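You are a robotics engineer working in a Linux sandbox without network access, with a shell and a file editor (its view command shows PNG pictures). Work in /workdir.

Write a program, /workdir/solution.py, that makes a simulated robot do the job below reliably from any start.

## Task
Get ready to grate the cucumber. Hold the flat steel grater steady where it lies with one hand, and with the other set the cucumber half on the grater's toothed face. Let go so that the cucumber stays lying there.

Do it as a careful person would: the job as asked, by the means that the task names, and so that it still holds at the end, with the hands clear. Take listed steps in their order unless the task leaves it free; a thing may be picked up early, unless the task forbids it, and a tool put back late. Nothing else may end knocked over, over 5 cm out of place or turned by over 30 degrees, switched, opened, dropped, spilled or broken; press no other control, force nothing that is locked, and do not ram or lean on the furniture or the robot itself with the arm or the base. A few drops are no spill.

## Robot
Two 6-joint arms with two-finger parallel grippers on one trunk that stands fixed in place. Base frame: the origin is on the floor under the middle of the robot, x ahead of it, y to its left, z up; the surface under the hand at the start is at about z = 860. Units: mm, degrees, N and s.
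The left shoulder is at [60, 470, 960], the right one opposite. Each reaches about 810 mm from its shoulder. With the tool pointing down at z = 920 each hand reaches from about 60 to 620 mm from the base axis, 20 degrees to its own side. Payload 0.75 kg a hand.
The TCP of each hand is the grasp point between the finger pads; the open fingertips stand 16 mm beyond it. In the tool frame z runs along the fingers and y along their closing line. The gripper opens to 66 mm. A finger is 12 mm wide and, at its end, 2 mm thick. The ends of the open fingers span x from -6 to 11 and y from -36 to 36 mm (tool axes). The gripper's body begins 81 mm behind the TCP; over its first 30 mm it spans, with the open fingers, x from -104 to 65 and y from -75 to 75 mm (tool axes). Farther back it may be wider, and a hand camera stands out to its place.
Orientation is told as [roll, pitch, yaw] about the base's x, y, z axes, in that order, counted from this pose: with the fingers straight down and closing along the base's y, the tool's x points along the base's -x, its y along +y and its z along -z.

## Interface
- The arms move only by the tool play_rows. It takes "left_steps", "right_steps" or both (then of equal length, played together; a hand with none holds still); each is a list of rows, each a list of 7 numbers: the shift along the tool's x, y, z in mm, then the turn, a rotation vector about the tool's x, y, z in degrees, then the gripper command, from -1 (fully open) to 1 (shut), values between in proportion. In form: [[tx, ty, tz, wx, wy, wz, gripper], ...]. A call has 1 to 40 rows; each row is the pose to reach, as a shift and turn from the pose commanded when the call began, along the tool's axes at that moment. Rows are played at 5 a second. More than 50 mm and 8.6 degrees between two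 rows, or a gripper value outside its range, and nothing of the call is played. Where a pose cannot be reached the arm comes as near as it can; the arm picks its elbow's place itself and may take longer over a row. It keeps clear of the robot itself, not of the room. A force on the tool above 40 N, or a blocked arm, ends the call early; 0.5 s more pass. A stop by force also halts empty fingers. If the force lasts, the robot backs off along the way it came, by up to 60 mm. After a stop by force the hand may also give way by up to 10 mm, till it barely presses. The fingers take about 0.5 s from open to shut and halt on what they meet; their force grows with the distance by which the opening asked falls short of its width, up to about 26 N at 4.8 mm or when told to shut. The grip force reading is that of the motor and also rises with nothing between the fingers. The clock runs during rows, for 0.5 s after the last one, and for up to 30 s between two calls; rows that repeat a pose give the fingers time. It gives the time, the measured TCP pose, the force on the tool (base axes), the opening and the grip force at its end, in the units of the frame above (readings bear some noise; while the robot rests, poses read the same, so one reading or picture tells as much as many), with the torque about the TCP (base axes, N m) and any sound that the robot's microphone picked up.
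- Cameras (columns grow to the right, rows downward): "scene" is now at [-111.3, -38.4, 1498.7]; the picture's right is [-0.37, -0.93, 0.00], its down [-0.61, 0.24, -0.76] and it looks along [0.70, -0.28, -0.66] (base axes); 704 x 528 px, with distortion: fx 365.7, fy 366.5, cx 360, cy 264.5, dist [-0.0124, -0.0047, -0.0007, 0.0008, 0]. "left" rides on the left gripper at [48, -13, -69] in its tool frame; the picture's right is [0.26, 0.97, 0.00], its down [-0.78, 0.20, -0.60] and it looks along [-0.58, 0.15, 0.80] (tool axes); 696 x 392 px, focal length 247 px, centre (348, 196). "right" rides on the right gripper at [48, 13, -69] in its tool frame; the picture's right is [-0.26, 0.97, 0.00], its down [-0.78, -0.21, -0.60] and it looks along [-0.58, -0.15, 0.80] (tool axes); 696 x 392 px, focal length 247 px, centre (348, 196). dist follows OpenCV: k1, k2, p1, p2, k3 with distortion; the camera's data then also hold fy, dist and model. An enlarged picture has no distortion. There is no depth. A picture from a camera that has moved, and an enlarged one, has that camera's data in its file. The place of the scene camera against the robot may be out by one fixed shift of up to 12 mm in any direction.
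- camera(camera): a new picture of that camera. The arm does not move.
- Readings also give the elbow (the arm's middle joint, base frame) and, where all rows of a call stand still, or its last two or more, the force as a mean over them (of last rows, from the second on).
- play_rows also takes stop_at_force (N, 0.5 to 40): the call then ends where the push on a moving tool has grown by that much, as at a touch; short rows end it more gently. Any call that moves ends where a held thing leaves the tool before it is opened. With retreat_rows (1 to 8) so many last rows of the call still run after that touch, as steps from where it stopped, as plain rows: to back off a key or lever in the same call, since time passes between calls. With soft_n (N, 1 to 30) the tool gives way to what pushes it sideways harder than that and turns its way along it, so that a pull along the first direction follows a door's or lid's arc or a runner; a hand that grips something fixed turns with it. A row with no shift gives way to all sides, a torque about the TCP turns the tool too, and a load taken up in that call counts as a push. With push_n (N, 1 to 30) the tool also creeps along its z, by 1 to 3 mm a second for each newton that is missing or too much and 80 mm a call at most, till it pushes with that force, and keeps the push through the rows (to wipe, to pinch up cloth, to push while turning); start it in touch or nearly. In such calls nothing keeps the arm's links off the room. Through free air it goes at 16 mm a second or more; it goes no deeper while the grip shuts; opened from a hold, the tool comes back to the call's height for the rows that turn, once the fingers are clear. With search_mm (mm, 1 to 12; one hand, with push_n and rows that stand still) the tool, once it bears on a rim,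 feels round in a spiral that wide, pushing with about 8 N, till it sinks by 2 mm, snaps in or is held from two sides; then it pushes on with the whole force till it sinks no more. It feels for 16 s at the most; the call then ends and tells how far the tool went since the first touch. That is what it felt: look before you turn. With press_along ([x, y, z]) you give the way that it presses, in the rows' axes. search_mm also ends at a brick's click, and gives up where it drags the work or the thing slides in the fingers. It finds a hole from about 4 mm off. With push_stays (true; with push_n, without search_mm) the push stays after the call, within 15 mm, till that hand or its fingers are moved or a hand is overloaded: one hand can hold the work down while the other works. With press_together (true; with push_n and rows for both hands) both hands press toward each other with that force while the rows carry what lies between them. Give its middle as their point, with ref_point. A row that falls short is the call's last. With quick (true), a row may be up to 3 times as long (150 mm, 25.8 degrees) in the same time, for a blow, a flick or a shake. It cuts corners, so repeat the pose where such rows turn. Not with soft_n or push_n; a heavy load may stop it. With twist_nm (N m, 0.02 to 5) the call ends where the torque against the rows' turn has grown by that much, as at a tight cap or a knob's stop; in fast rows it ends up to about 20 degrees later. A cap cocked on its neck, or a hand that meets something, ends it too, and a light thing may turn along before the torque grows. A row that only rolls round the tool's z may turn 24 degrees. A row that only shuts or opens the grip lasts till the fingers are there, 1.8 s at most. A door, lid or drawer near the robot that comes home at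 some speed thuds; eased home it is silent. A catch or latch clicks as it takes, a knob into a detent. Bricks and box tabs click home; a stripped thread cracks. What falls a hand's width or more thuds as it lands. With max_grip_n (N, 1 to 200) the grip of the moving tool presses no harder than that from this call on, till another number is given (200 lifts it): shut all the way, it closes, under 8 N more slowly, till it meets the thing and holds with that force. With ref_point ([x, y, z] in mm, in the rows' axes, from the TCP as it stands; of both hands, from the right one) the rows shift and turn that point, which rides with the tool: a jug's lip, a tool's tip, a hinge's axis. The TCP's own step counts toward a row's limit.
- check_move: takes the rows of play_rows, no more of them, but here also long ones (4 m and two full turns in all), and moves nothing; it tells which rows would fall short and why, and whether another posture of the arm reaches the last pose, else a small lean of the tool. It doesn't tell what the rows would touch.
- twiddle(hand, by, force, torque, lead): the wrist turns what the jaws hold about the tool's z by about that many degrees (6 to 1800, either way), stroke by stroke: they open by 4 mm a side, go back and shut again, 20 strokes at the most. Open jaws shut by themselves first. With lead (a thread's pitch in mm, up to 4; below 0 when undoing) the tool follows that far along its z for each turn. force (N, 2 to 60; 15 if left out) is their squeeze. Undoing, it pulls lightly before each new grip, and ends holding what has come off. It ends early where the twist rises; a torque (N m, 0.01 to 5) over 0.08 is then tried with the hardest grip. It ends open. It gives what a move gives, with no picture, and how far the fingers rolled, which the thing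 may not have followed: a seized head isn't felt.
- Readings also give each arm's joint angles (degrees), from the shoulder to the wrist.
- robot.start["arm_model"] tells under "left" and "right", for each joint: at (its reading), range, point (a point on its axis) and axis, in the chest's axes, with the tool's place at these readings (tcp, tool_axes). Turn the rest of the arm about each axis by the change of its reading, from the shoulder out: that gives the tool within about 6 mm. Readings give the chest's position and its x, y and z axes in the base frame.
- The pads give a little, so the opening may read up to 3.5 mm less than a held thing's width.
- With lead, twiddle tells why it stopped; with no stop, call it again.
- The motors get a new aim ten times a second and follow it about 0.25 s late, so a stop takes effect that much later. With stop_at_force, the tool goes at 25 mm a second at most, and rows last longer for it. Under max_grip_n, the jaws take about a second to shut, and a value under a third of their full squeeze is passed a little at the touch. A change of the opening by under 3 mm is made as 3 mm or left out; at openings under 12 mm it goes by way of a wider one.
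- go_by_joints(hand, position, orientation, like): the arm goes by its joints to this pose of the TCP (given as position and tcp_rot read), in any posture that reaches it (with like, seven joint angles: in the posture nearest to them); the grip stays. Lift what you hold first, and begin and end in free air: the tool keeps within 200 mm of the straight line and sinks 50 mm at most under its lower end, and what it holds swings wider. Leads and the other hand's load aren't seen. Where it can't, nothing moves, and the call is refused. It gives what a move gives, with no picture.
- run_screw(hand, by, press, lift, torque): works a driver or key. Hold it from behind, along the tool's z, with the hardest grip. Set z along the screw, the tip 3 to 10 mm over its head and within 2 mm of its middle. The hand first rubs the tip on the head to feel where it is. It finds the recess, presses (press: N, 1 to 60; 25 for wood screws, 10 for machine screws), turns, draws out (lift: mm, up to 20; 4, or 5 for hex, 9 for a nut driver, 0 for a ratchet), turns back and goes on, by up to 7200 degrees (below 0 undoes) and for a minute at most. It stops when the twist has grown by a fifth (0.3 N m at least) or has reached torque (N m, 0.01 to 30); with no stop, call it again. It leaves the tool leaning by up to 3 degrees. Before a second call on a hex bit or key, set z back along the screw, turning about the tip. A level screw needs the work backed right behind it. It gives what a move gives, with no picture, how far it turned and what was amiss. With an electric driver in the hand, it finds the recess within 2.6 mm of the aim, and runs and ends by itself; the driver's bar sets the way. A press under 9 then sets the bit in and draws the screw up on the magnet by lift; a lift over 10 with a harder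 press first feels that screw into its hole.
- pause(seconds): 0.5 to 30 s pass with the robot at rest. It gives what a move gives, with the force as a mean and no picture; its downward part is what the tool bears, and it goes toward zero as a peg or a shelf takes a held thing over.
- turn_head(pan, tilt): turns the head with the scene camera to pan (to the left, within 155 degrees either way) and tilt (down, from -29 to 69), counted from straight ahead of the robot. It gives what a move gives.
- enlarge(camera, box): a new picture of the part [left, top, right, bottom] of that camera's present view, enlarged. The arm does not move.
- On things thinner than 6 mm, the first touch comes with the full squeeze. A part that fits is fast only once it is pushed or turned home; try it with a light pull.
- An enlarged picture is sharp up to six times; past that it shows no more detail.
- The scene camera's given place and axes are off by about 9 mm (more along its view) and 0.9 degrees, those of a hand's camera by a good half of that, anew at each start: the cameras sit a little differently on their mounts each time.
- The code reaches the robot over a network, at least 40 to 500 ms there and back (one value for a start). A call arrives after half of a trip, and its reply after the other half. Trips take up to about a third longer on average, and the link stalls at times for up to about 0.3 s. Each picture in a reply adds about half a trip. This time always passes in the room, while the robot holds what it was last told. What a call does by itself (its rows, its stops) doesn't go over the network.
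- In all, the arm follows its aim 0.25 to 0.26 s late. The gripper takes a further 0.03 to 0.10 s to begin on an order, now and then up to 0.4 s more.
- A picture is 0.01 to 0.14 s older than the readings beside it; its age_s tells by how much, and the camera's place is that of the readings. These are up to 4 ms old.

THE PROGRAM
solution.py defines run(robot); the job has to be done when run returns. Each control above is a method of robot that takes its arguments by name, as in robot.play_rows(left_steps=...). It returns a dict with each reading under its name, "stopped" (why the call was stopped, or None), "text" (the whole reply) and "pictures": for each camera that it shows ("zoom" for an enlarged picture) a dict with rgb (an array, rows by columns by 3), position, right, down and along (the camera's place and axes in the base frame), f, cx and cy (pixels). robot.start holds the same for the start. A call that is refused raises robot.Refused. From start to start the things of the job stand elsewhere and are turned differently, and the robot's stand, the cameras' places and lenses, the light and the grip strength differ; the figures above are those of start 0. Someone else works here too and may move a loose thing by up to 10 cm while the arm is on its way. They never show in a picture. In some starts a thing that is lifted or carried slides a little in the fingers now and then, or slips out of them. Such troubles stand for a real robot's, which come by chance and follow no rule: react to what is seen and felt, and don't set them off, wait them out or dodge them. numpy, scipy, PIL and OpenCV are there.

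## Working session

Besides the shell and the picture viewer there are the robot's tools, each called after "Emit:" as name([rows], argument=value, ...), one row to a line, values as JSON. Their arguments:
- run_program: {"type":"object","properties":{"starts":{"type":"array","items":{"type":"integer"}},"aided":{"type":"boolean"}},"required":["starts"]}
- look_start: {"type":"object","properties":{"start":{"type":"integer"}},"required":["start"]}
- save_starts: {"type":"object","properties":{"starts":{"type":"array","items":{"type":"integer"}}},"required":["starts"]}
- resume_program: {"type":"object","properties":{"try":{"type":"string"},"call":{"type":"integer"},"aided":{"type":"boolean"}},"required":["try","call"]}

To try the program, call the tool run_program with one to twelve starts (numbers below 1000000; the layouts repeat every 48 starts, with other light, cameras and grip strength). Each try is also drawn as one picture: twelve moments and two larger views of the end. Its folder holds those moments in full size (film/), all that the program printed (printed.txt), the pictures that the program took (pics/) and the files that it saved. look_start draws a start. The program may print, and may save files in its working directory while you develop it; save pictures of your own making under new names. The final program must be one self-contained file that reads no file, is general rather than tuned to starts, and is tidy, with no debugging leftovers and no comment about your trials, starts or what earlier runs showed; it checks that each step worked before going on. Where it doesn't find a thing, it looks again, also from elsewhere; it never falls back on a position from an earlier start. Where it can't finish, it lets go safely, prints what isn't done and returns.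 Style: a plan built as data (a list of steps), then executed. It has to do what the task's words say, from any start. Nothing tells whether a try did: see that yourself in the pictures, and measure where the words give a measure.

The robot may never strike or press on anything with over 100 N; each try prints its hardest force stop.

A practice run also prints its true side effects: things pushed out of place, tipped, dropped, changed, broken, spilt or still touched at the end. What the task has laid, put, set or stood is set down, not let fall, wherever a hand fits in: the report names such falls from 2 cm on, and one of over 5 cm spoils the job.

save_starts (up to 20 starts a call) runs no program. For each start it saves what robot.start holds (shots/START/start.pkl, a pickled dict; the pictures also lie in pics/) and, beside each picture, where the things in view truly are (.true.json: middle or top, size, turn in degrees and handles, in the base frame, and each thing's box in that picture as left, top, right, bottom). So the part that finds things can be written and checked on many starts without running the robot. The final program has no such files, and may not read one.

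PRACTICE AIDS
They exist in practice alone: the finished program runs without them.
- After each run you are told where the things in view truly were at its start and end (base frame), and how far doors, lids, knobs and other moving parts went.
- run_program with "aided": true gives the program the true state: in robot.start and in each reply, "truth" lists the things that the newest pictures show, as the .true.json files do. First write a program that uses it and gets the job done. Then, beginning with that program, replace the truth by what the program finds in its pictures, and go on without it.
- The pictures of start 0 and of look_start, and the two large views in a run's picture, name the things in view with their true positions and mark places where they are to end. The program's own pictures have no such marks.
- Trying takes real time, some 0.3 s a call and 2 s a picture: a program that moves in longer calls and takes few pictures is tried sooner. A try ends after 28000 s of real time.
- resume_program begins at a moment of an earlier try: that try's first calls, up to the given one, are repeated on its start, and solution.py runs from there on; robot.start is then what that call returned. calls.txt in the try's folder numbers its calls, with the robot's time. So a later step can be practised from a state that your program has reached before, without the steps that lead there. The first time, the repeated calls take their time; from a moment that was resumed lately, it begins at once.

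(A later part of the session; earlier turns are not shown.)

View /workdir/dev/m0.png

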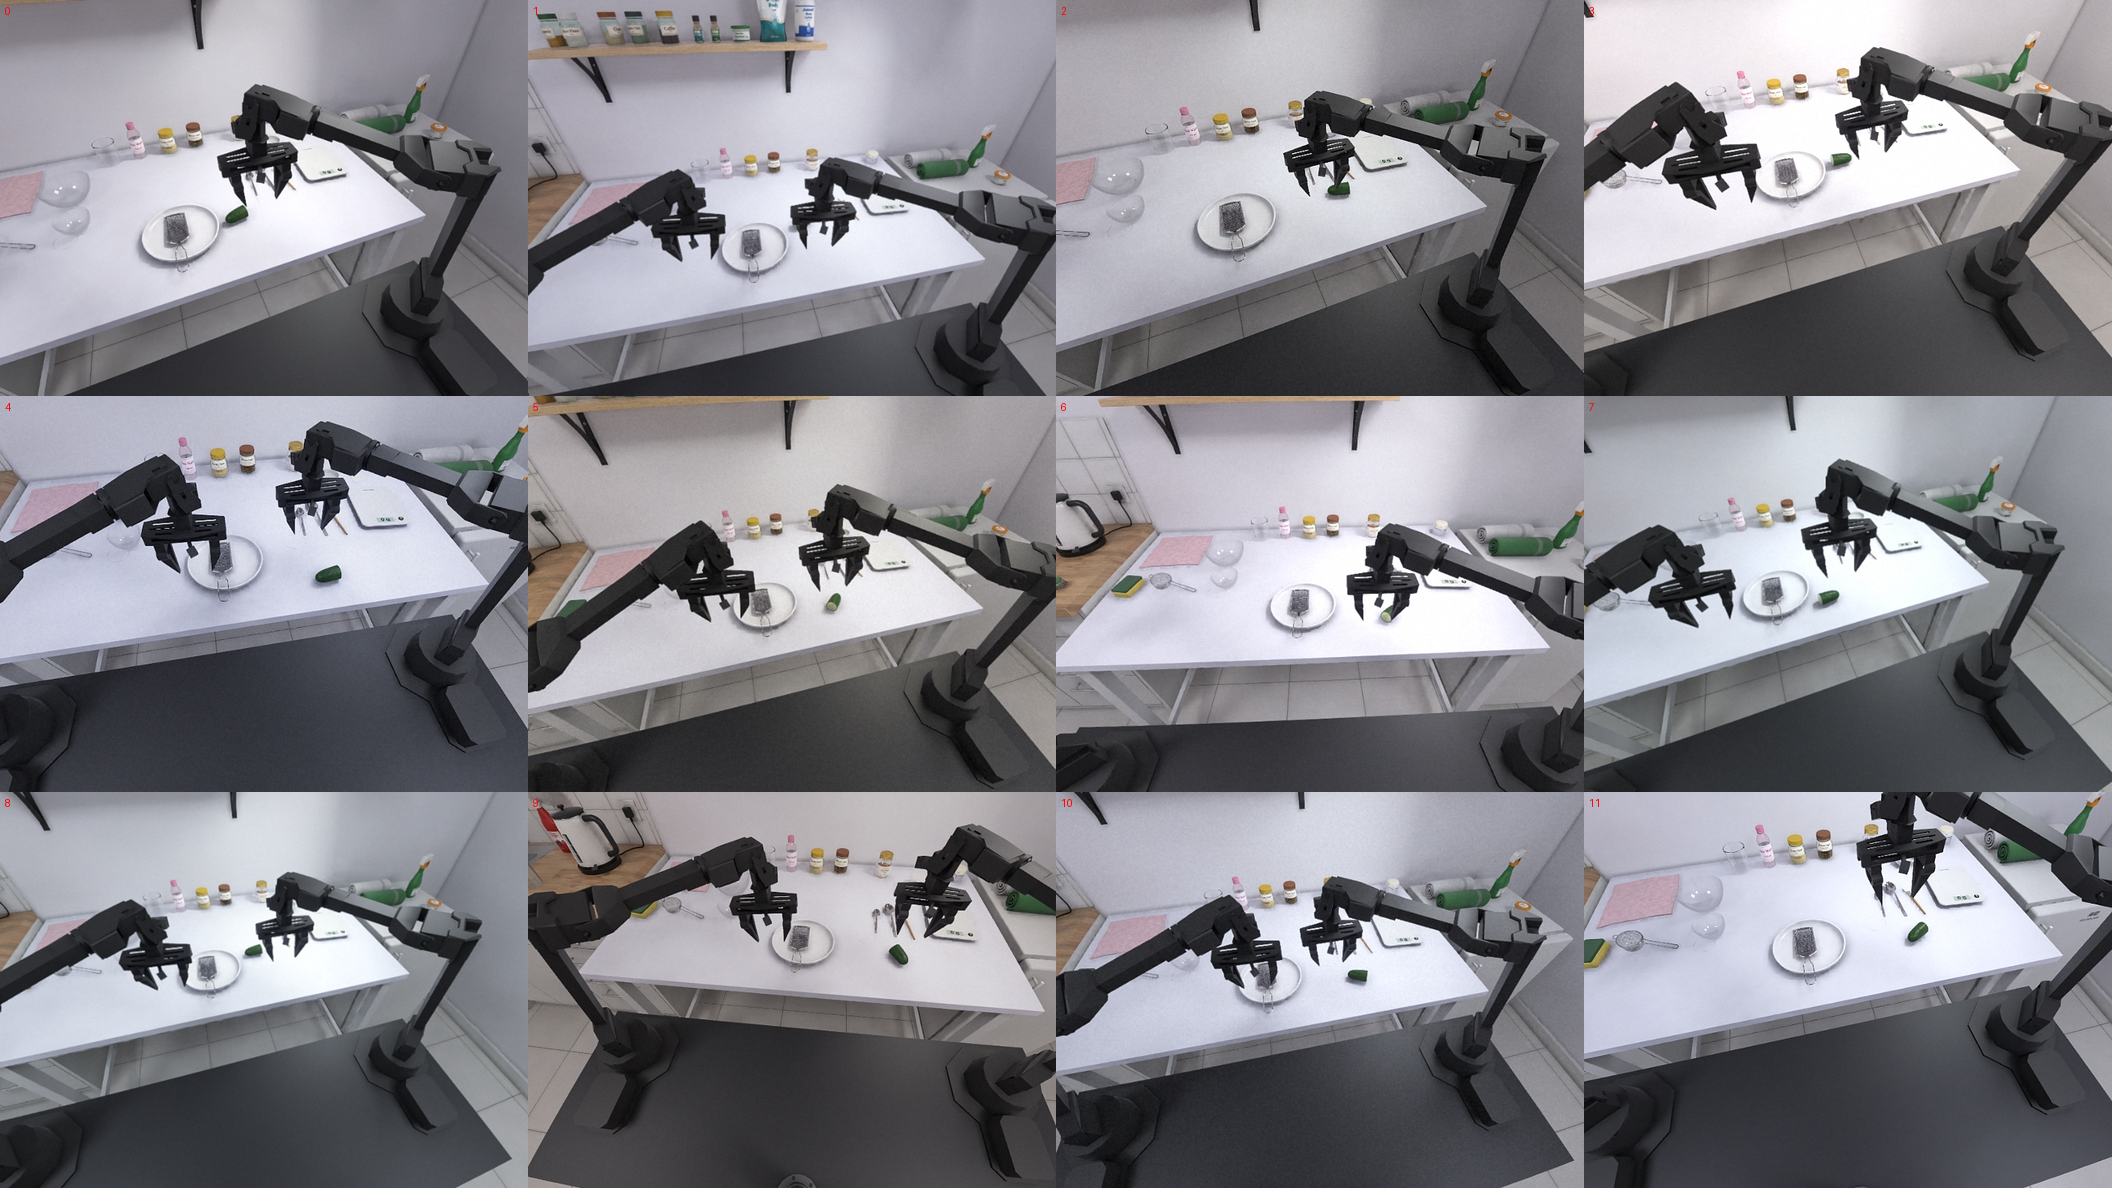

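View /workdir/dev/m1.png

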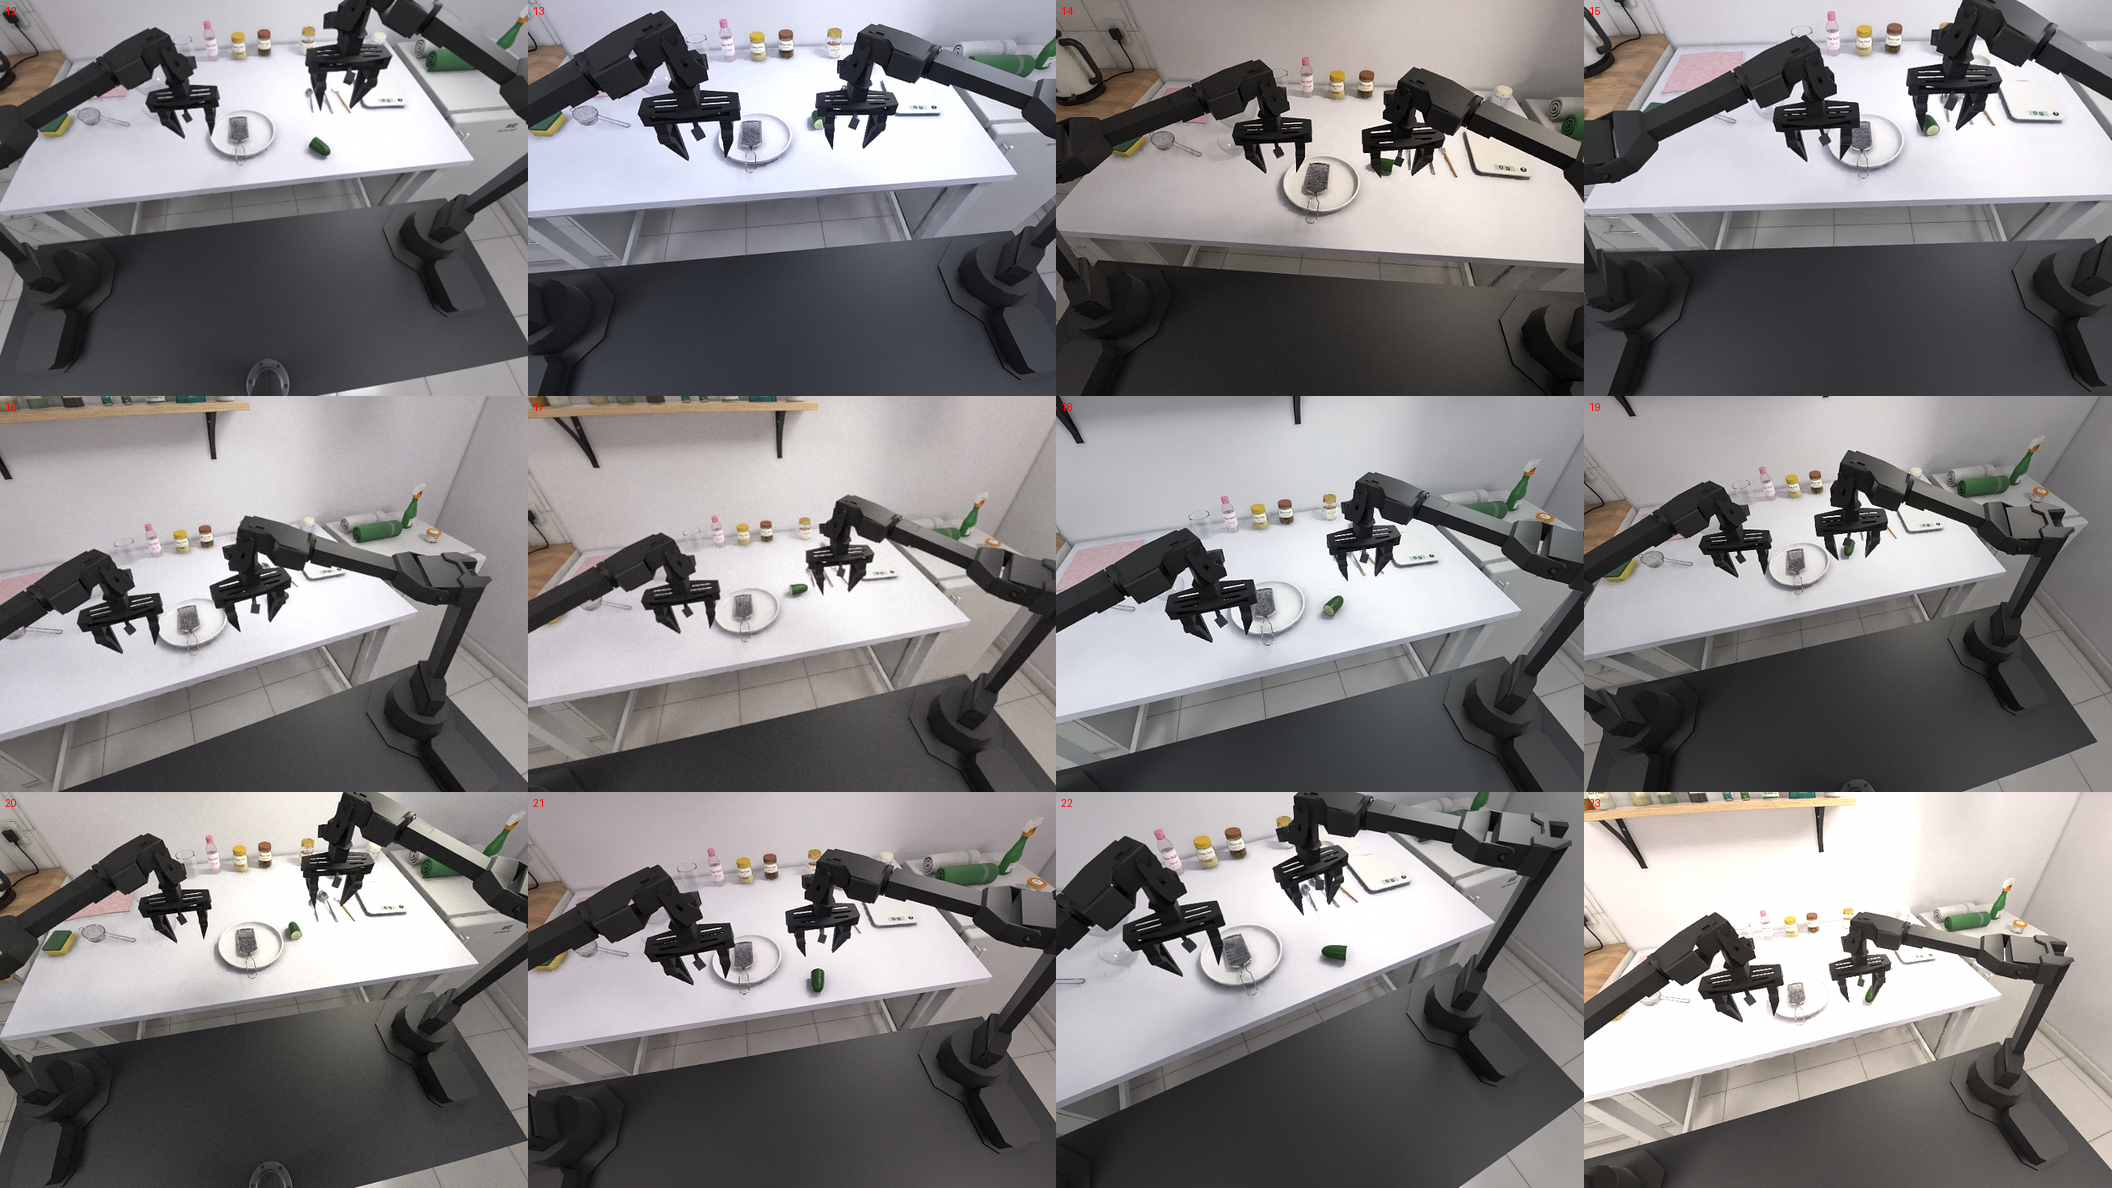

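View /workdir/dev/m2.png

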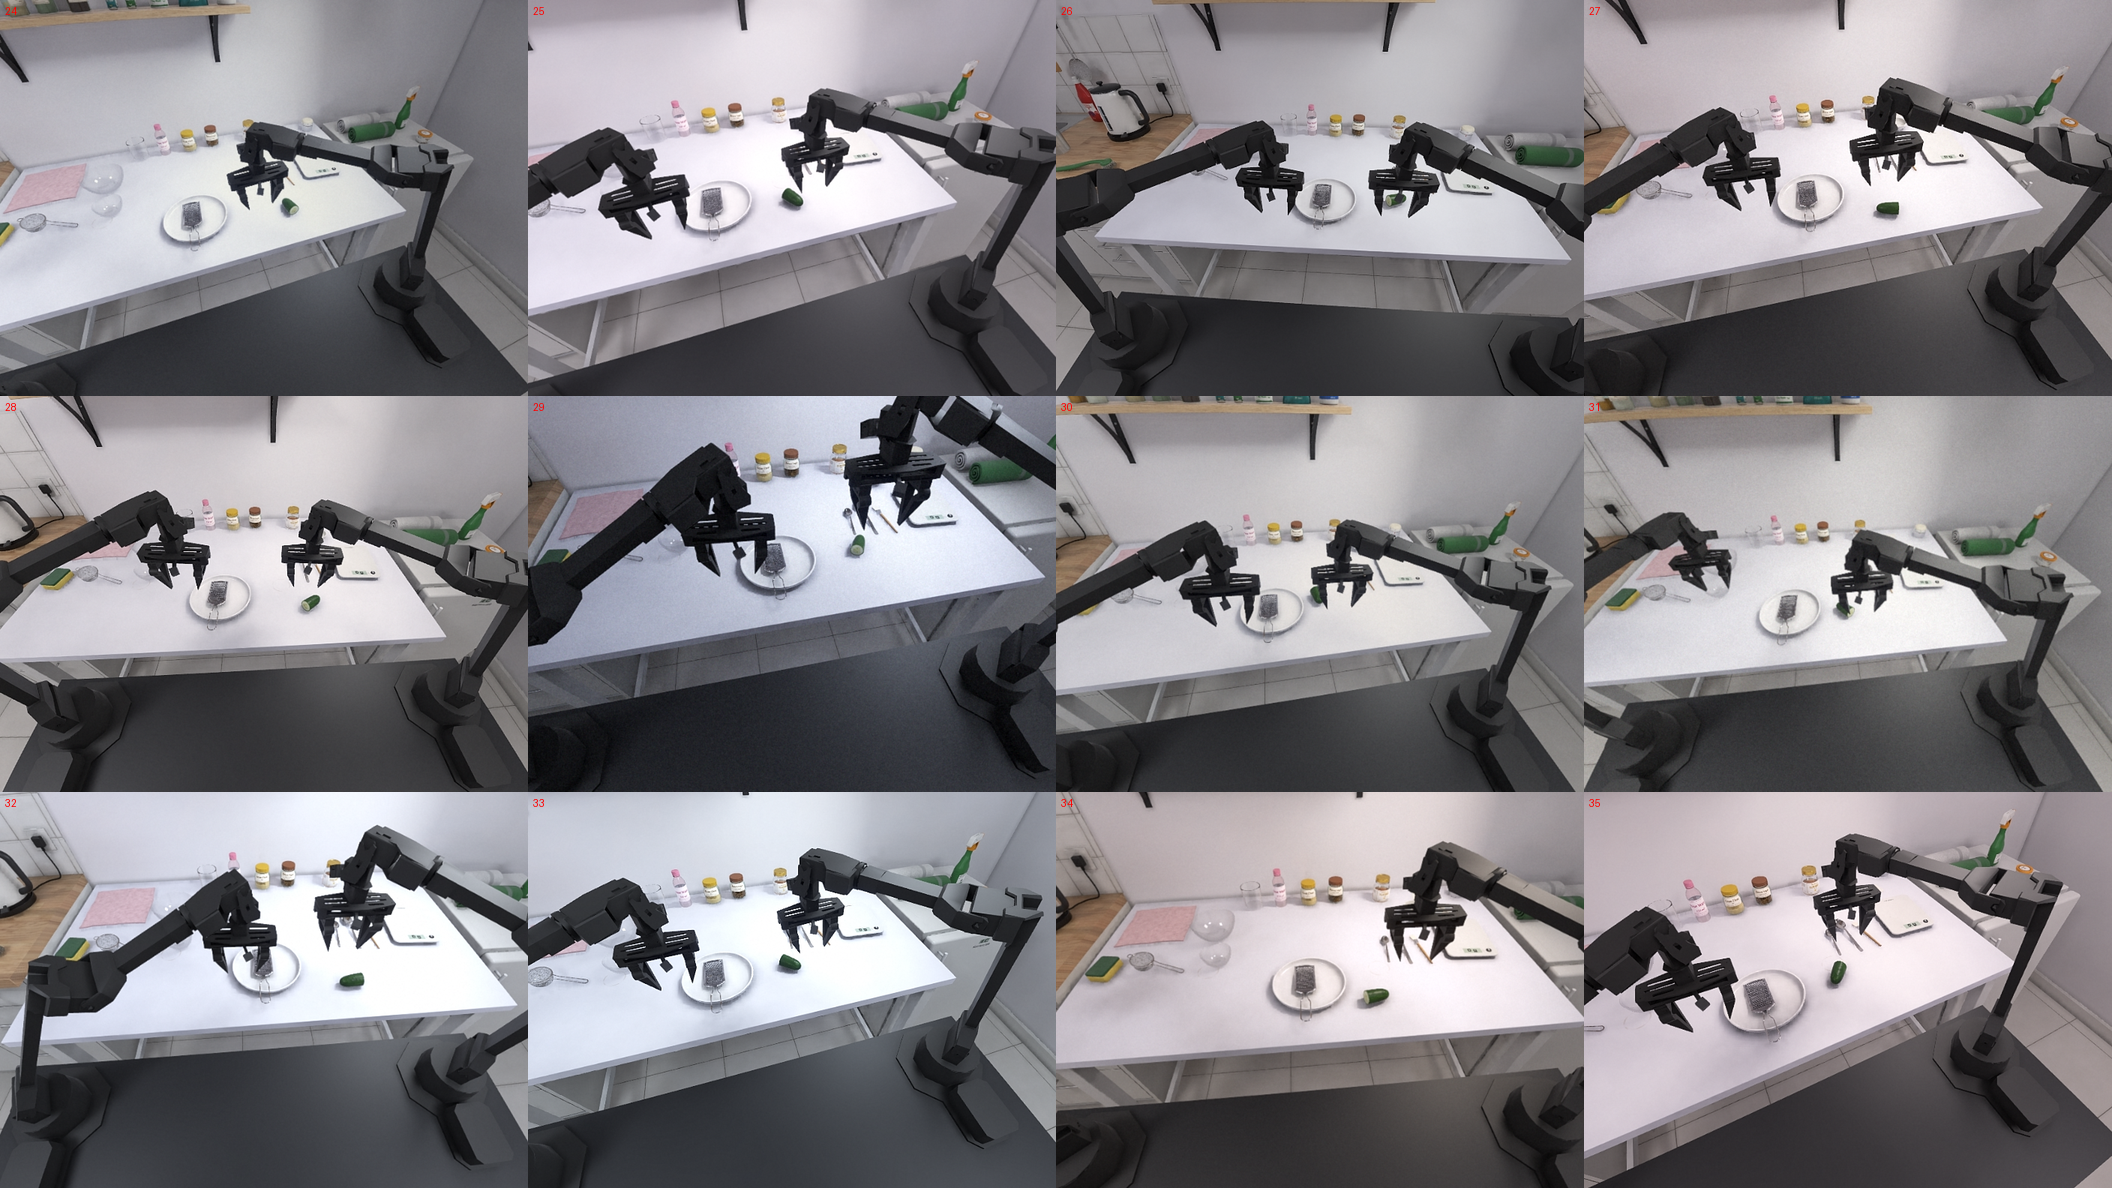

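```bash
cd /workdir; cat > dev/base.py <<'E'
import numpy as np, cv2, pickle
from scipy.spatial.transform import Rotation as Rot
R0=np.diag([-1.,1,-1])
def rot(rpy): return Rot.from_euler('xyz',rpy,degrees=True).as_matrix()@R0
def rpy(R): return Rot.from_matrix(R@R0).as_euler('xyz',degrees=True)
class Bot:
    def __init__(s,robot):
        s.r=robot; s.last=robot.start; s.g={'left':-1,'right':-1}; s.log=[]
        s.cmd={h:s.pose(h) for h in s.g}
    def pose(s,h): return np.array(s.last[h+'_position'],float),rot(s.last[h+'_tcp_rot'])
    def rows(s,h,p,R,n):
        p0,Rc=s.cmd[h]
        d=Rc.T@(np.array(p,float)-p0); w=Rot.from_matrix(Rc.T@R).as_rotvec(degrees=True)
        return [[*(d*k/n),*(w*k/n),s.g[h]] for k in range(1,n+1)]
    def go(s,tag='',mm=30,deg=6,hold=2,opts={},**t):
        n=1
        for h,(p,R) in t.items():
            r=s.rows(h,p,R,1)[0]
            n=max(n,int(np.ceil(np.linalg.norm(r[:3])/mm)),int(np.ceil(np.linalg.norm(r[3:6])/deg)))
        n=min(n,40-hold)
        a={}
        for h,(p,R) in t.items():
            r=s.rows(h,p,R,n); a[h+'_steps']=[[float(v) for v in x] for x in r+[r[-1]]*hold]
        s.last=s.r.play_rows(**a,**opts)
        for h in t:
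            s.cmd[h]=(np.array(t[h][0],float),t[h][1])
            print(tag,h,'cmd',np.round(t[h][0],1),np.round(rpy(t[h][1]),1),'got',s.last[h+'_position'],s.last[h+'_tcp_rot'],'F',s.last[h+'_force'],'gap',s.last[h+'_finger_gap'],s.last[h+'_finger_force'],'stop',s.last['stopped'],'t',s.last['clock'],list(s.last.get('pictures',{})))
        return s.last
    def keep(s,tag,rep):
        s.log.append((tag,rep)); return rep
    def save(s): pickle.dump(s.log,open('log.pkl','wb'))
def thing(rep,n):
    T=rep['truth']
    if isinstance(T,dict): T=T['things']
    return [x for x in T if x['name']==n][0]
E
cat dev/base.py > solution.py; cat >> solution.py <<'E'
def run(robot):
    b=Bot(robot)
    print(robot.start['truth'])
    g=np.array(thing(robot.start,'grater')['centre']); c=np.array(thing(robot.start,'cucumber half')['centre'])
    r=b.go('aside',left=([300,350,1080],rot([0,0,0])),right=([280,-400,1080],rot([0,0,0])))
    print(r['text']); print(r.keys())
    r=robot.turn_head(pan=-8,tilt=46); print(r['text']); b.keep('head',r)
    r=b.keep('scene',robot.camera(camera='scene')); print(r['text'])
    p=r['pictures']['scene']
    def proj(p,X):
        d=X-p['position']; return np.array([p['cx']+p['f']*d@p['right']/(d@p['along']),p['cy']+p['f']*d@p['down']/(d@p['along'])])
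    u=proj(p,g); r=b.keep('zoomg',robot.enlarge(camera='scene',box=[int(u[0]-70),int(u[1]-55),int(u[0]+70),int(u[1]+55)])); print(r['text']); print({k:(v if k!='rgb' else v.shape) for k,v in r['pictures']['zoom'].items()})
    u=proj(p,c); b.keep('zoomc',robot.enlarge(camera='scene',box=[int(u[0]-60),int(u[1]-45),int(u[0]+60),int(u[1]+45)]))
    b.keep('l1',b.go('over',left=(g+[-100,0,120],rot([0,0,0])),right=(c+[0,0,100],rot([0,0,15-90]))))
    b.keep('l1c',robot.camera(camera='left'))
    b.keep('r1c',robot.camera(camera='right'))
    b.keep('l2',b.go('over2',left=(g+[-100,0,60],rot([0,-20,0])),right=(c+[0,0,55],rot([0,0,15-90]))))
    b.keep('l2c',robot.camera(camera='left'))
    b.keep('r2c',robot.camera(camera='right'))
    b.keep('s2c',robot.camera(camera='scene'))
    b.keep('l3',b.go('over3',left=(g+[40,0,55],rot([0,0,0])),right=([280,-400,1080],rot([0,0,0]))))
    b.keep('l3c',robot.camera(camera='left'))
    b.keep('l4',b.go('side',left=(g+[0,110,60],rot([0,0,-90]))))
    b.keep('l4c',robot.camera(camera='left'))
    b.keep('s4c',robot.camera(camera='scene'))
    b.save()
E
```

```text
(no output)
```

Emit:
run_program(starts=[0], aided=true)

```text
start 0: the program ran to its end; ended at 18 s after 17 calls; force stops 0; side effects: none; picture: runs/003_start0/film.png
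truly, at the start (base frame, mm): grater middle [466.0, 13.0, 878.0], turned -90.0 degrees; cucumber half middle [497.0, -167.0, 879.0], turned -75.0 degrees; sponge middle [630.0, 670.0, 876.0]; plate middle [500.0, 0.0, 871.0], turned -90.0 degrees; dish brush middle [580.0, 980.0, 930.0], turned -82.0 degrees; tea strainer middle [630.0, 500.0, 884.0], turned 75.0 degrees
truly, at the end (base frame, mm): grater middle [464.0, 16.0, 878.0], turned -91.0 degrees; cucumber half middle [497.0, -167.0, 879.0], turned -75.0 degrees; plate middle [500.0, 0.0, 871.0], turned -90.0 degrees; small glass bowl middle [640.0, 300.0, 884.0], turned -90.0 degrees; mask brush middle [640.0, -396.0, 864.0], turned 8.0 degrees; teaspoon middle [650.0, -275.0, 867.0], turned -6.0 degrees; spoon middle [660.0, -335.0, 869.0], turned 3.0 degrees; kitchen scale tare button middle [590.0, -609.0, 879.0], slid to -0.0 (shut 0.0, open 2.0); kitchen scale middle [680.0, -560.0, 869.0], turned -94.0 degrees; large glass bowl middle [800.0, 335.0, 895.0], turned -90.0 degrees
truly, parts that move: kitchen scale tare button slides from 0 (shut) to 2 (open) mm: -0 at the start, -0 to -0 on the way, -0 at the end
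', 'left_tcp_rot', 'left_force', 'left_mean force', 'left_torque', 'left_finger_gap', 'left_finger_force', 'left_joint angles', 'left_elbow', 'right_position', 'right_tcp_rot', 'right_force', 'right_mean force', 'right_torque', 'right_finger_gap', 'right_finger_force', 'right_joint angles', 'right_elbow', "left joints allow a turn about the tool's z of", "right joints allow a turn about the tool's z of", 'chest position', 'chest axes', 'head pan, tilt', 'truth', 'pictures'])
clock: 4.6
left_position: [298.7, 349.7, 1078.2]
left_tcp_rot: [0.7, -0.2, 0.1]
left_force: [-8.7, 5.0, -8.6]
left_torque: [-0.24, -0.3, -0.05]
left_finger_gap: 66.0
left_finger_force: 0.0
left_joint angles: [27.3, -17.2, 0.0, 104.6, -0.7, 92.7, 27.3]
left_elbow: [31.9, 485.0, 1264.0]
right_position: [280.0, -399.0, 1078.9]
right_tcp_rot: [0.3, 0.4, -0.3]
right_force: [9.2, 4.6, 7.2]
right_torque: [-0.23, 0.34, -0.04]
right_finger_gap: 66.0
right_finger_force: 0.0
right_joint angles: [17.5, -23.9, 0.0, 110.0, 0.4, 94.2, 17.8]
right_elbow: [-3.8, -490.0, 1258.1]
chest position: [0.1, -0.1, 960.0]
chest axes: [[1.0, 0.0, 0.0], [0.0, 1.0, 0.0], [0.0, 0.0, 1.0]]
head pan, tilt: [-8.1, 45.9]
taken
4.77 times; it has an f, cx and cy of its own
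{'position': array([-110.1,  -13.8, 1490.1]), 'right': array([-0.1415, -0.9899,  0.    ]), 'down': array([-0.7105,  0.1016, -0.6963]), 'along': array([ 0.6893, -0.0985, -0.7177]), 'f': 1745.4, 'cx': 581.7, 'cy': 221.5, 'age_s': 0.049, 'rgb': (525, 704, 3)}
over left cmd [366.  13. 998.] [0. 0. 0.] got [366.9, 16.2, 988.9] [1.3, -0.2, 0.0] F [-17.9, 26.8, -9.8] gap 66.0 0.1 stop None t 8.6 []
over right cmd [ 497. -167.  979.] [  0.   0. -75.] got [496.0, -169.2, 979.7] [0.0, 0.3, -74.9] F [-22.3, -16.1, -8.9] gap 66.0 0.1 stop None t 8.6 []
over2 left cmd [366.  13. 938.] [  0. -20.   0.] got [366.1, 17.6, 910.0] [3.6, -19.0, -1.4] F [12.9, -24.0, 1.3] gap 66.0 0.1 stop None t 10.6 []
over2 right cmd [ 497. -167.  934.] [  0.   0. -75.] got [497.8, -167.1, 939.1] [0.3, 0.4, -74.9] F [5.1, 3.2, 6.8] gap 66.0 0.2 stop None t 10.6 []
over3 left cmd [506.  13. 933.] [0. 0. 0.] got [446.4, 15.4, 925.7] [1.5, -8.7, -0.2] F [-14.6, 18.2, -3.3] gap 66.0 0.1 stop None t 13.2 []
over3 right cmd [ 280 -400 1080] [0. 0. 0.] got [367.5, -306.3, 1018.8] [0.1, 0.4, -29.0] F [12.8, 5.9, 1.6] gap 66.0 0.1 stop None t 13.2 []
side left cmd [466. 123. 938.] [  0.   0. -90.] got [406.0, 125.2, 913.5] [7.2, 2.5, -90.1] F [8.0, -10.0, -3.7] gap 66.0 0.0 stop None t 17.3 []
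```

```bash
cd /workdir; ls -R runs/003_start0 | head -60; cat runs/003_start0/calls.txt | cut -c1-400; head -c 3500 runs/003_start0/printed.txt | tail -c 2400; python3 -c "
import pickle
L=pickle.load(open('runs/003_start0/log.pkl','rb'))
for t,r in L:
    if t in('l1','l2','l3','l4'): print('=====',t); print(r['text'])
"
```

```text
runs/003_start0:
calls.txt
film
film.png
log.pkl
pics
printed.txt
solution.py

runs/003_start0/film:
00_0s.png
01_5s.png
02_5s.png
03_11s.png
04_11s.png
05_11s.png
06_11s.png
07_17s.png
08_17s.png
09_18s.png
10_18s.png
11_18s.png

runs/003_start0/pics:
000_left.json
000_left.png
000_right.json
000_right.png
000_scene.json
000_scene.png
003_scene.json
003_scene.png
004_zoom.json
004_zoom.png
005_zoom.json
005_zoom.png
007_left.json
007_left.png
008_right.json
008_right.png
011_left.json
011_left.png
012_right.json
012_right.png
013_scene.json
013_scene.png
015_left.json
015_left.png
018_left.json
018_left.png
019_scene.json
019_scene.png
1 3.4 s play_rows
2 4.6 s turn_head
3 4.7 s camera
4 4.8 s enlarge
5 5.0 s enlarge
6 8.6 s play_rows
7 8.7 s camera
8 8.8 s camera
9 10.6 s play_rows
10 10.7 s camera
11 10.8 s camera
12 11.0 s camera
13 13.2 s play_rows
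14 13.3 s camera
15 17.3 s play_rows
16 17.4 s camera
17 17.5 s camera
[ 280 -400 1080] [0. 0. 0.] got [280.1, -398.9, 1079.1] [0.3, 0.4, -0.3] F [10.3, 4.8, 8.3] gap 66.0 0.0 stop None t 3.4 []
clock: 3.4
left_position: [298.6, 349.8, 1077.9]
left_tcp_rot: [0.7, -0.2, 0.1]
left_force: [-8.9, 5.6, -8.2]
left_mean force: [-9.1, 4.85, -8.9]
left_torque: [-0.29, -0.3, -0.05]
left_finger_gap: 66.0
left_finger_force: 0.0
left_joint angles: [27.2, -17.2, 0.0, 104.7, -0.7, 92.7, 27.3]
left_elbow: [31.9, 485.0, 1264.0]
right_position: [280.1, -398.9, 1079.1]
right_tcp_rot: [0.3, 0.4, -0.3]
right_force: [10.3, 4.8, 8.3]
right_mean force: [9.91, 4.0, 8.07]
right_torque: [-0.23, 0.42, -0.06]
right_finger_gap: 66.0
right_finger_force: 0.0
right_joint angles: [17.5, -23.9, 0.0, 110.0, 0.4, 94.2, 17.8]
right_elbow: [-3.8, -490.0, 1258.1]
left joints allow a turn about the tool's z of: [200.0, -140.0]
right joints allow a turn about the tool's z of: [150.0, -190.0]
chest position: [0.1, -0.1, 960.0]
chest axes: [[1.0, 0.0, 0.0], [0.0, 1.0, 0.0], [0.0, 0.0, 1.0]]
head pan, tilt: [-21.9, 41.0]
dict_keys(['stopped', 'text', 'clock', 'left_position', 'left_tcp_rot', 'left_force', 'left_mean force', 'left_torque', 'left_finger_gap', 'left_finger_force', 'left_joint angles', 'left_elbow', 'right_position', 'right_tcp_rot', 'right_force', 'right_mean force', 'right_torque', 'right_finger_gap', 'right_finger_force', 'right_joint angles', 'right_elbow', "left joints allow a turn about the tool's z of", "right joints allow a turn about the tool's z of", 'chest position', 'chest axes', 'head pan, tilt', 'truth', 'pictures'])
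clock: 4.6
left_position: [298.7, 349.7, 1078.2]
left_tcp_rot: [0.7, -0.2, 0.1]
left_force: [-8.7, 5.0, -8.6]
left_torque: [-0.24, -0.3, -0.05]
left_finger_gap: 66.0
left_finger_force: 0.0
left_joint angles: [27.3, -17.2, 0.0, 104.6, -0.7, 92.7, 27.3]
left_elbow: [31.9, 485.0, 1264.0]
right_position: [280.0, -399.0, 1078.9]
right_tcp_rot: [0.3, 0.4, -0.3]
right_force: [9.2, 4.6, 7.2]
right_torque: [-0.23, 0.34, -0.04]
right_finger_gap: 66.0
right_finger_force: 0.0
right_joint angles: [17.5, -23.9, 0.0, 110.0, 0.4, 94.2, 17.8]
right_elbow: [-3.8, -490.0, 1258.1]
chest position: [0.1, -0.1, 960.0]
chest axes: [[1.0, 0.0, 0.0], [0.0, 1.0, 0.0], [0.0, 0.0, 1.0]]
head pan, tilt: [-8.1, 45.9]
taken
4.77 times; it has an f, cx and cy of its own
{'position': array([-110.1,  -13.8, 1490.1]), 'right': array([-0.1415, -0.9899,  0.    ]), 'down===== l1
clock: 8.6
left_position: [366.9, 16.2, 988.9]
left_tcp_rot: [1.3, -0.2, 0.0]
left_force: [-17.9, 26.8, -9.8]
left_mean force: [-14.29, 22.74, -8.46]
left_torque: [-0.32, -0.25, -0.06]
left_finger_gap: 66.0
left_finger_force: 0.1
left_joint angles: [56.3, 46.5, 0.0, 31.0, -0.9, 103.6, 56.1]
left_elbow: [202.9, 254.9, 1123.2]
right_position: [496.0, -169.2, 979.7]
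right_tcp_rot: [0.0, 0.3, -74.9]
right_force: [-22.3, -16.1, -8.9]
right_mean force: [-20.69, -14.64, -7.5]
right_torque: [0.3, -0.34, 0.05]
right_finger_gap: 66.0
right_finger_force: 0.1
right_joint angles: [34.5, 37.5, 0.0, 49.1, 0.3, 93.3, 109.3]
right_elbow: [249.8, -339.9, 1161.9]
left joints allow a turn about the tool's z of: [230.0, -110.0]
right joints allow a turn about the tool's z of: [60.0, -280.0]
chest position: [0.1, -0.1, 960.0]
chest axes: [[1.0, 0.0, 0.0], [0.0, 1.0, 0.0], [0.0, 0.0, 1.0]]
head pan, tilt: [-8.1, 45.9]
===== l2
clock: 10.6
left_position: [366.1, 17.6, 910.0]
left_tcp_rot: [3.6, -19.0, -1.4]
left_force: [12.9, -24.0, 1.3]
left_mean force: [12.31, -22.56, -0.85]
left_torque: [0.35, 0.25, 0.19]
left_finger_gap: 66.0
left_finger_force: 0.1
left_joint angles: [62.5, 37.3, 0.0, 65.1, -19.3, 72.4, 66.7]
left_elbow: [165.9, 266.9, 1163.0]
right_position: [497.8, -167.1, 939.1]
right_tcp_rot: [0.3, 0.4, -74.9]
right_force: [5.1, 3.2, 6.8]
right_mean force: [5.63, 3.27, 6.22]
right_torque: [-0.22, 0.34, 0.01]
right_finger_gap: 66.0
right_finger_force: 0.2
right_joint angles: [34.6, 38.0, 0.0, 55.9, 0.3, 85.6, 109.4]
right_elbow: [251.1, -338.2, 1160.0]
left joints allow a turn about the tool's z of: [240.0, -100.0]
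right joints allow a turn about the tool's z of: [60.0, -280.0]
chest position: [0.1, -0.1, 960.0]
chest axes: [[1.0, 0.0, 0.0], [0.0, 1.0, 0.0], [0.0, 0.0, 1.0]]
head pan, tilt: [-8.1, 45.9]
===== l3
clock: 13.2
left_position: [446.4, 15.4, 925.7]
left_tcp_rot: [1.5, -8.7, -0.2]
left_force: [-14.6, 18.2, -3.3]
left_torque: [-0.23, -0.3, 0.04]
left_finger_gap: 66.0
left_finger_force: 0.1
left_joint angles: [52.2, 58.7, 0.0, 20.2, -7.7, 96.9, 50.8]
left_elbow: [236.0, 243.0, 1064.9]
left hand out of reach, approached as far as the arm can: row 8 (row 8: the arm is stretched; short by 4.0 mm and 1.0 degrees)
right_position: [367.5, -306.3, 1018.8]
right_tcp_rot: [0.1, 0.4, -29.0]
right_force: [12.8, 5.9, 1.6]
right_torque: [0.26, -0.39, -0.05]
right_finger_gap: 66.0
right_finger_force: 0.1
right_joint angles: [27.8, -1.5, 0.0, 99.7, 0.4, 81.9, 56.7]
right_elbow: [106.2, -445.6, 1261.1]
left joints allow a turn about the tool's z of: [220.0, -120.0]
right joints allow a turn about the tool's z of: [110.0, -230.0]
chest position: [0.1, -0.1, 960.0]
chest axes: [[1.0, 0.0, 0.0], [0.0, 1.0, 0.0], [0.0, 0.0, 1.0]]
head pan, tilt: [-8.1, 45.9]
===== l4
clock: 17.3
left_position: [406.0, 125.2, 913.5]
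left_tcp_rot: [7.2, 2.5, -90.1]
left_force: [8.0, -10.0, -3.7]
left_mean force: [12.42, -14.74, -0.9]
left_torque: [-0.11, 0.01, 0.0]
left_finger_gap: 66.0
left_finger_force: 0.0
left_joint angles: [47.7, 27.3, 0.0, 79.7, -7.5, 70.1, -40.2]
left_elbow: [188.0, 329.0, 1198.8]
right_position: [366.2, -307.8, 1018.4]
right_tcp_rot: [-0.1, 0.5, -29.0]
right_force: [11.0, 5.9, 0.9]
right_mean force: [10.8, 6.6, 1.02]
right_torque: [0.22, -0.31, -0.04]
right_finger_gap: 66.0
right_finger_force: 0.0
right_joint angles: [27.7, -1.7, 0.0, 100.0, 0.4, 82.0, 56.6]
right_elbow: [104.9, -446.0, 1261.9]
left joints allow a turn about the tool's z of: [130.0, -210.0]
chest position: [0.1, -0.1, 960.0]
chest axes: [[1.0, 0.0, 0.0], [0.0, 1.0, 0.0], [0.0, 0.0, 1.0]]
head pan, tilt: [-8.1, 45.9]
```

View /workdir/runs/003_start0/film.png

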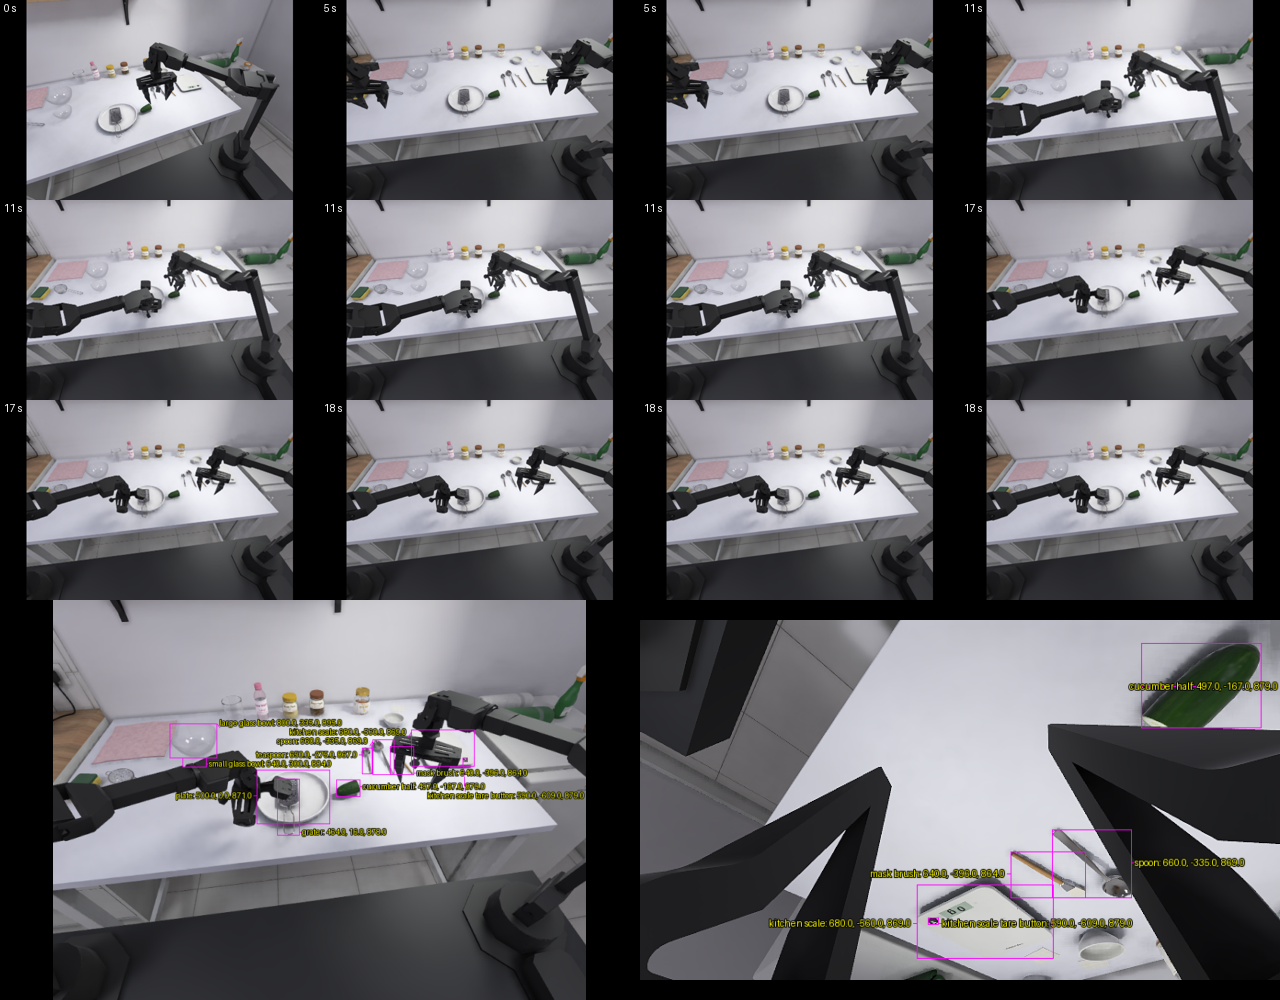

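```bash
cd /workdir; cat > dev/mont.py <<'E'
import sys
from PIL import Image, ImageDraw
def mont(files,out,cols=2,w=None):
    ims=[Image.open(f).convert('RGB') if isinstance(f,str) else Image.fromarray(f) for f in files]
    if w: ims=[i.resize((w,int(i.height*w/i.width)),Image.LANCZOS) for i in ims]
    W=max(i.width for i in ims); rows=[ims[k:k+cols] for k in range(0,len(ims),cols)]
    H=[max(i.height for i in r) for r in rows]
    M=Image.new('RGB',(W*cols,sum(H))); y=0;k=0
    for r,h in zip(rows,H):
        for j,i in enumerate(r):
            if isinstance(files[k],str): ImageDraw.Draw(i).text((4,4),'/'.join(files[k].split('/')[-3:]),fill='red')
            M.paste(i,(j*W,y)); k+=1
        y+=h
    M.save(out)
if __name__=='__main__':
    mont(sys.argv[4:],sys.argv[1],int(sys.argv[2]),int(sys.argv[3]) or None)
E
P=runs/003_start0/pics; python3 dev/mont.py dev/v.png 2 0 $P/004_zoom.png $P/005_zoom.png $P/007_left.png $P/008_right.png $P/011_left.png $P/012_right.png $P/015_left.png $P/018_left.png
```

```text
(no output)
```

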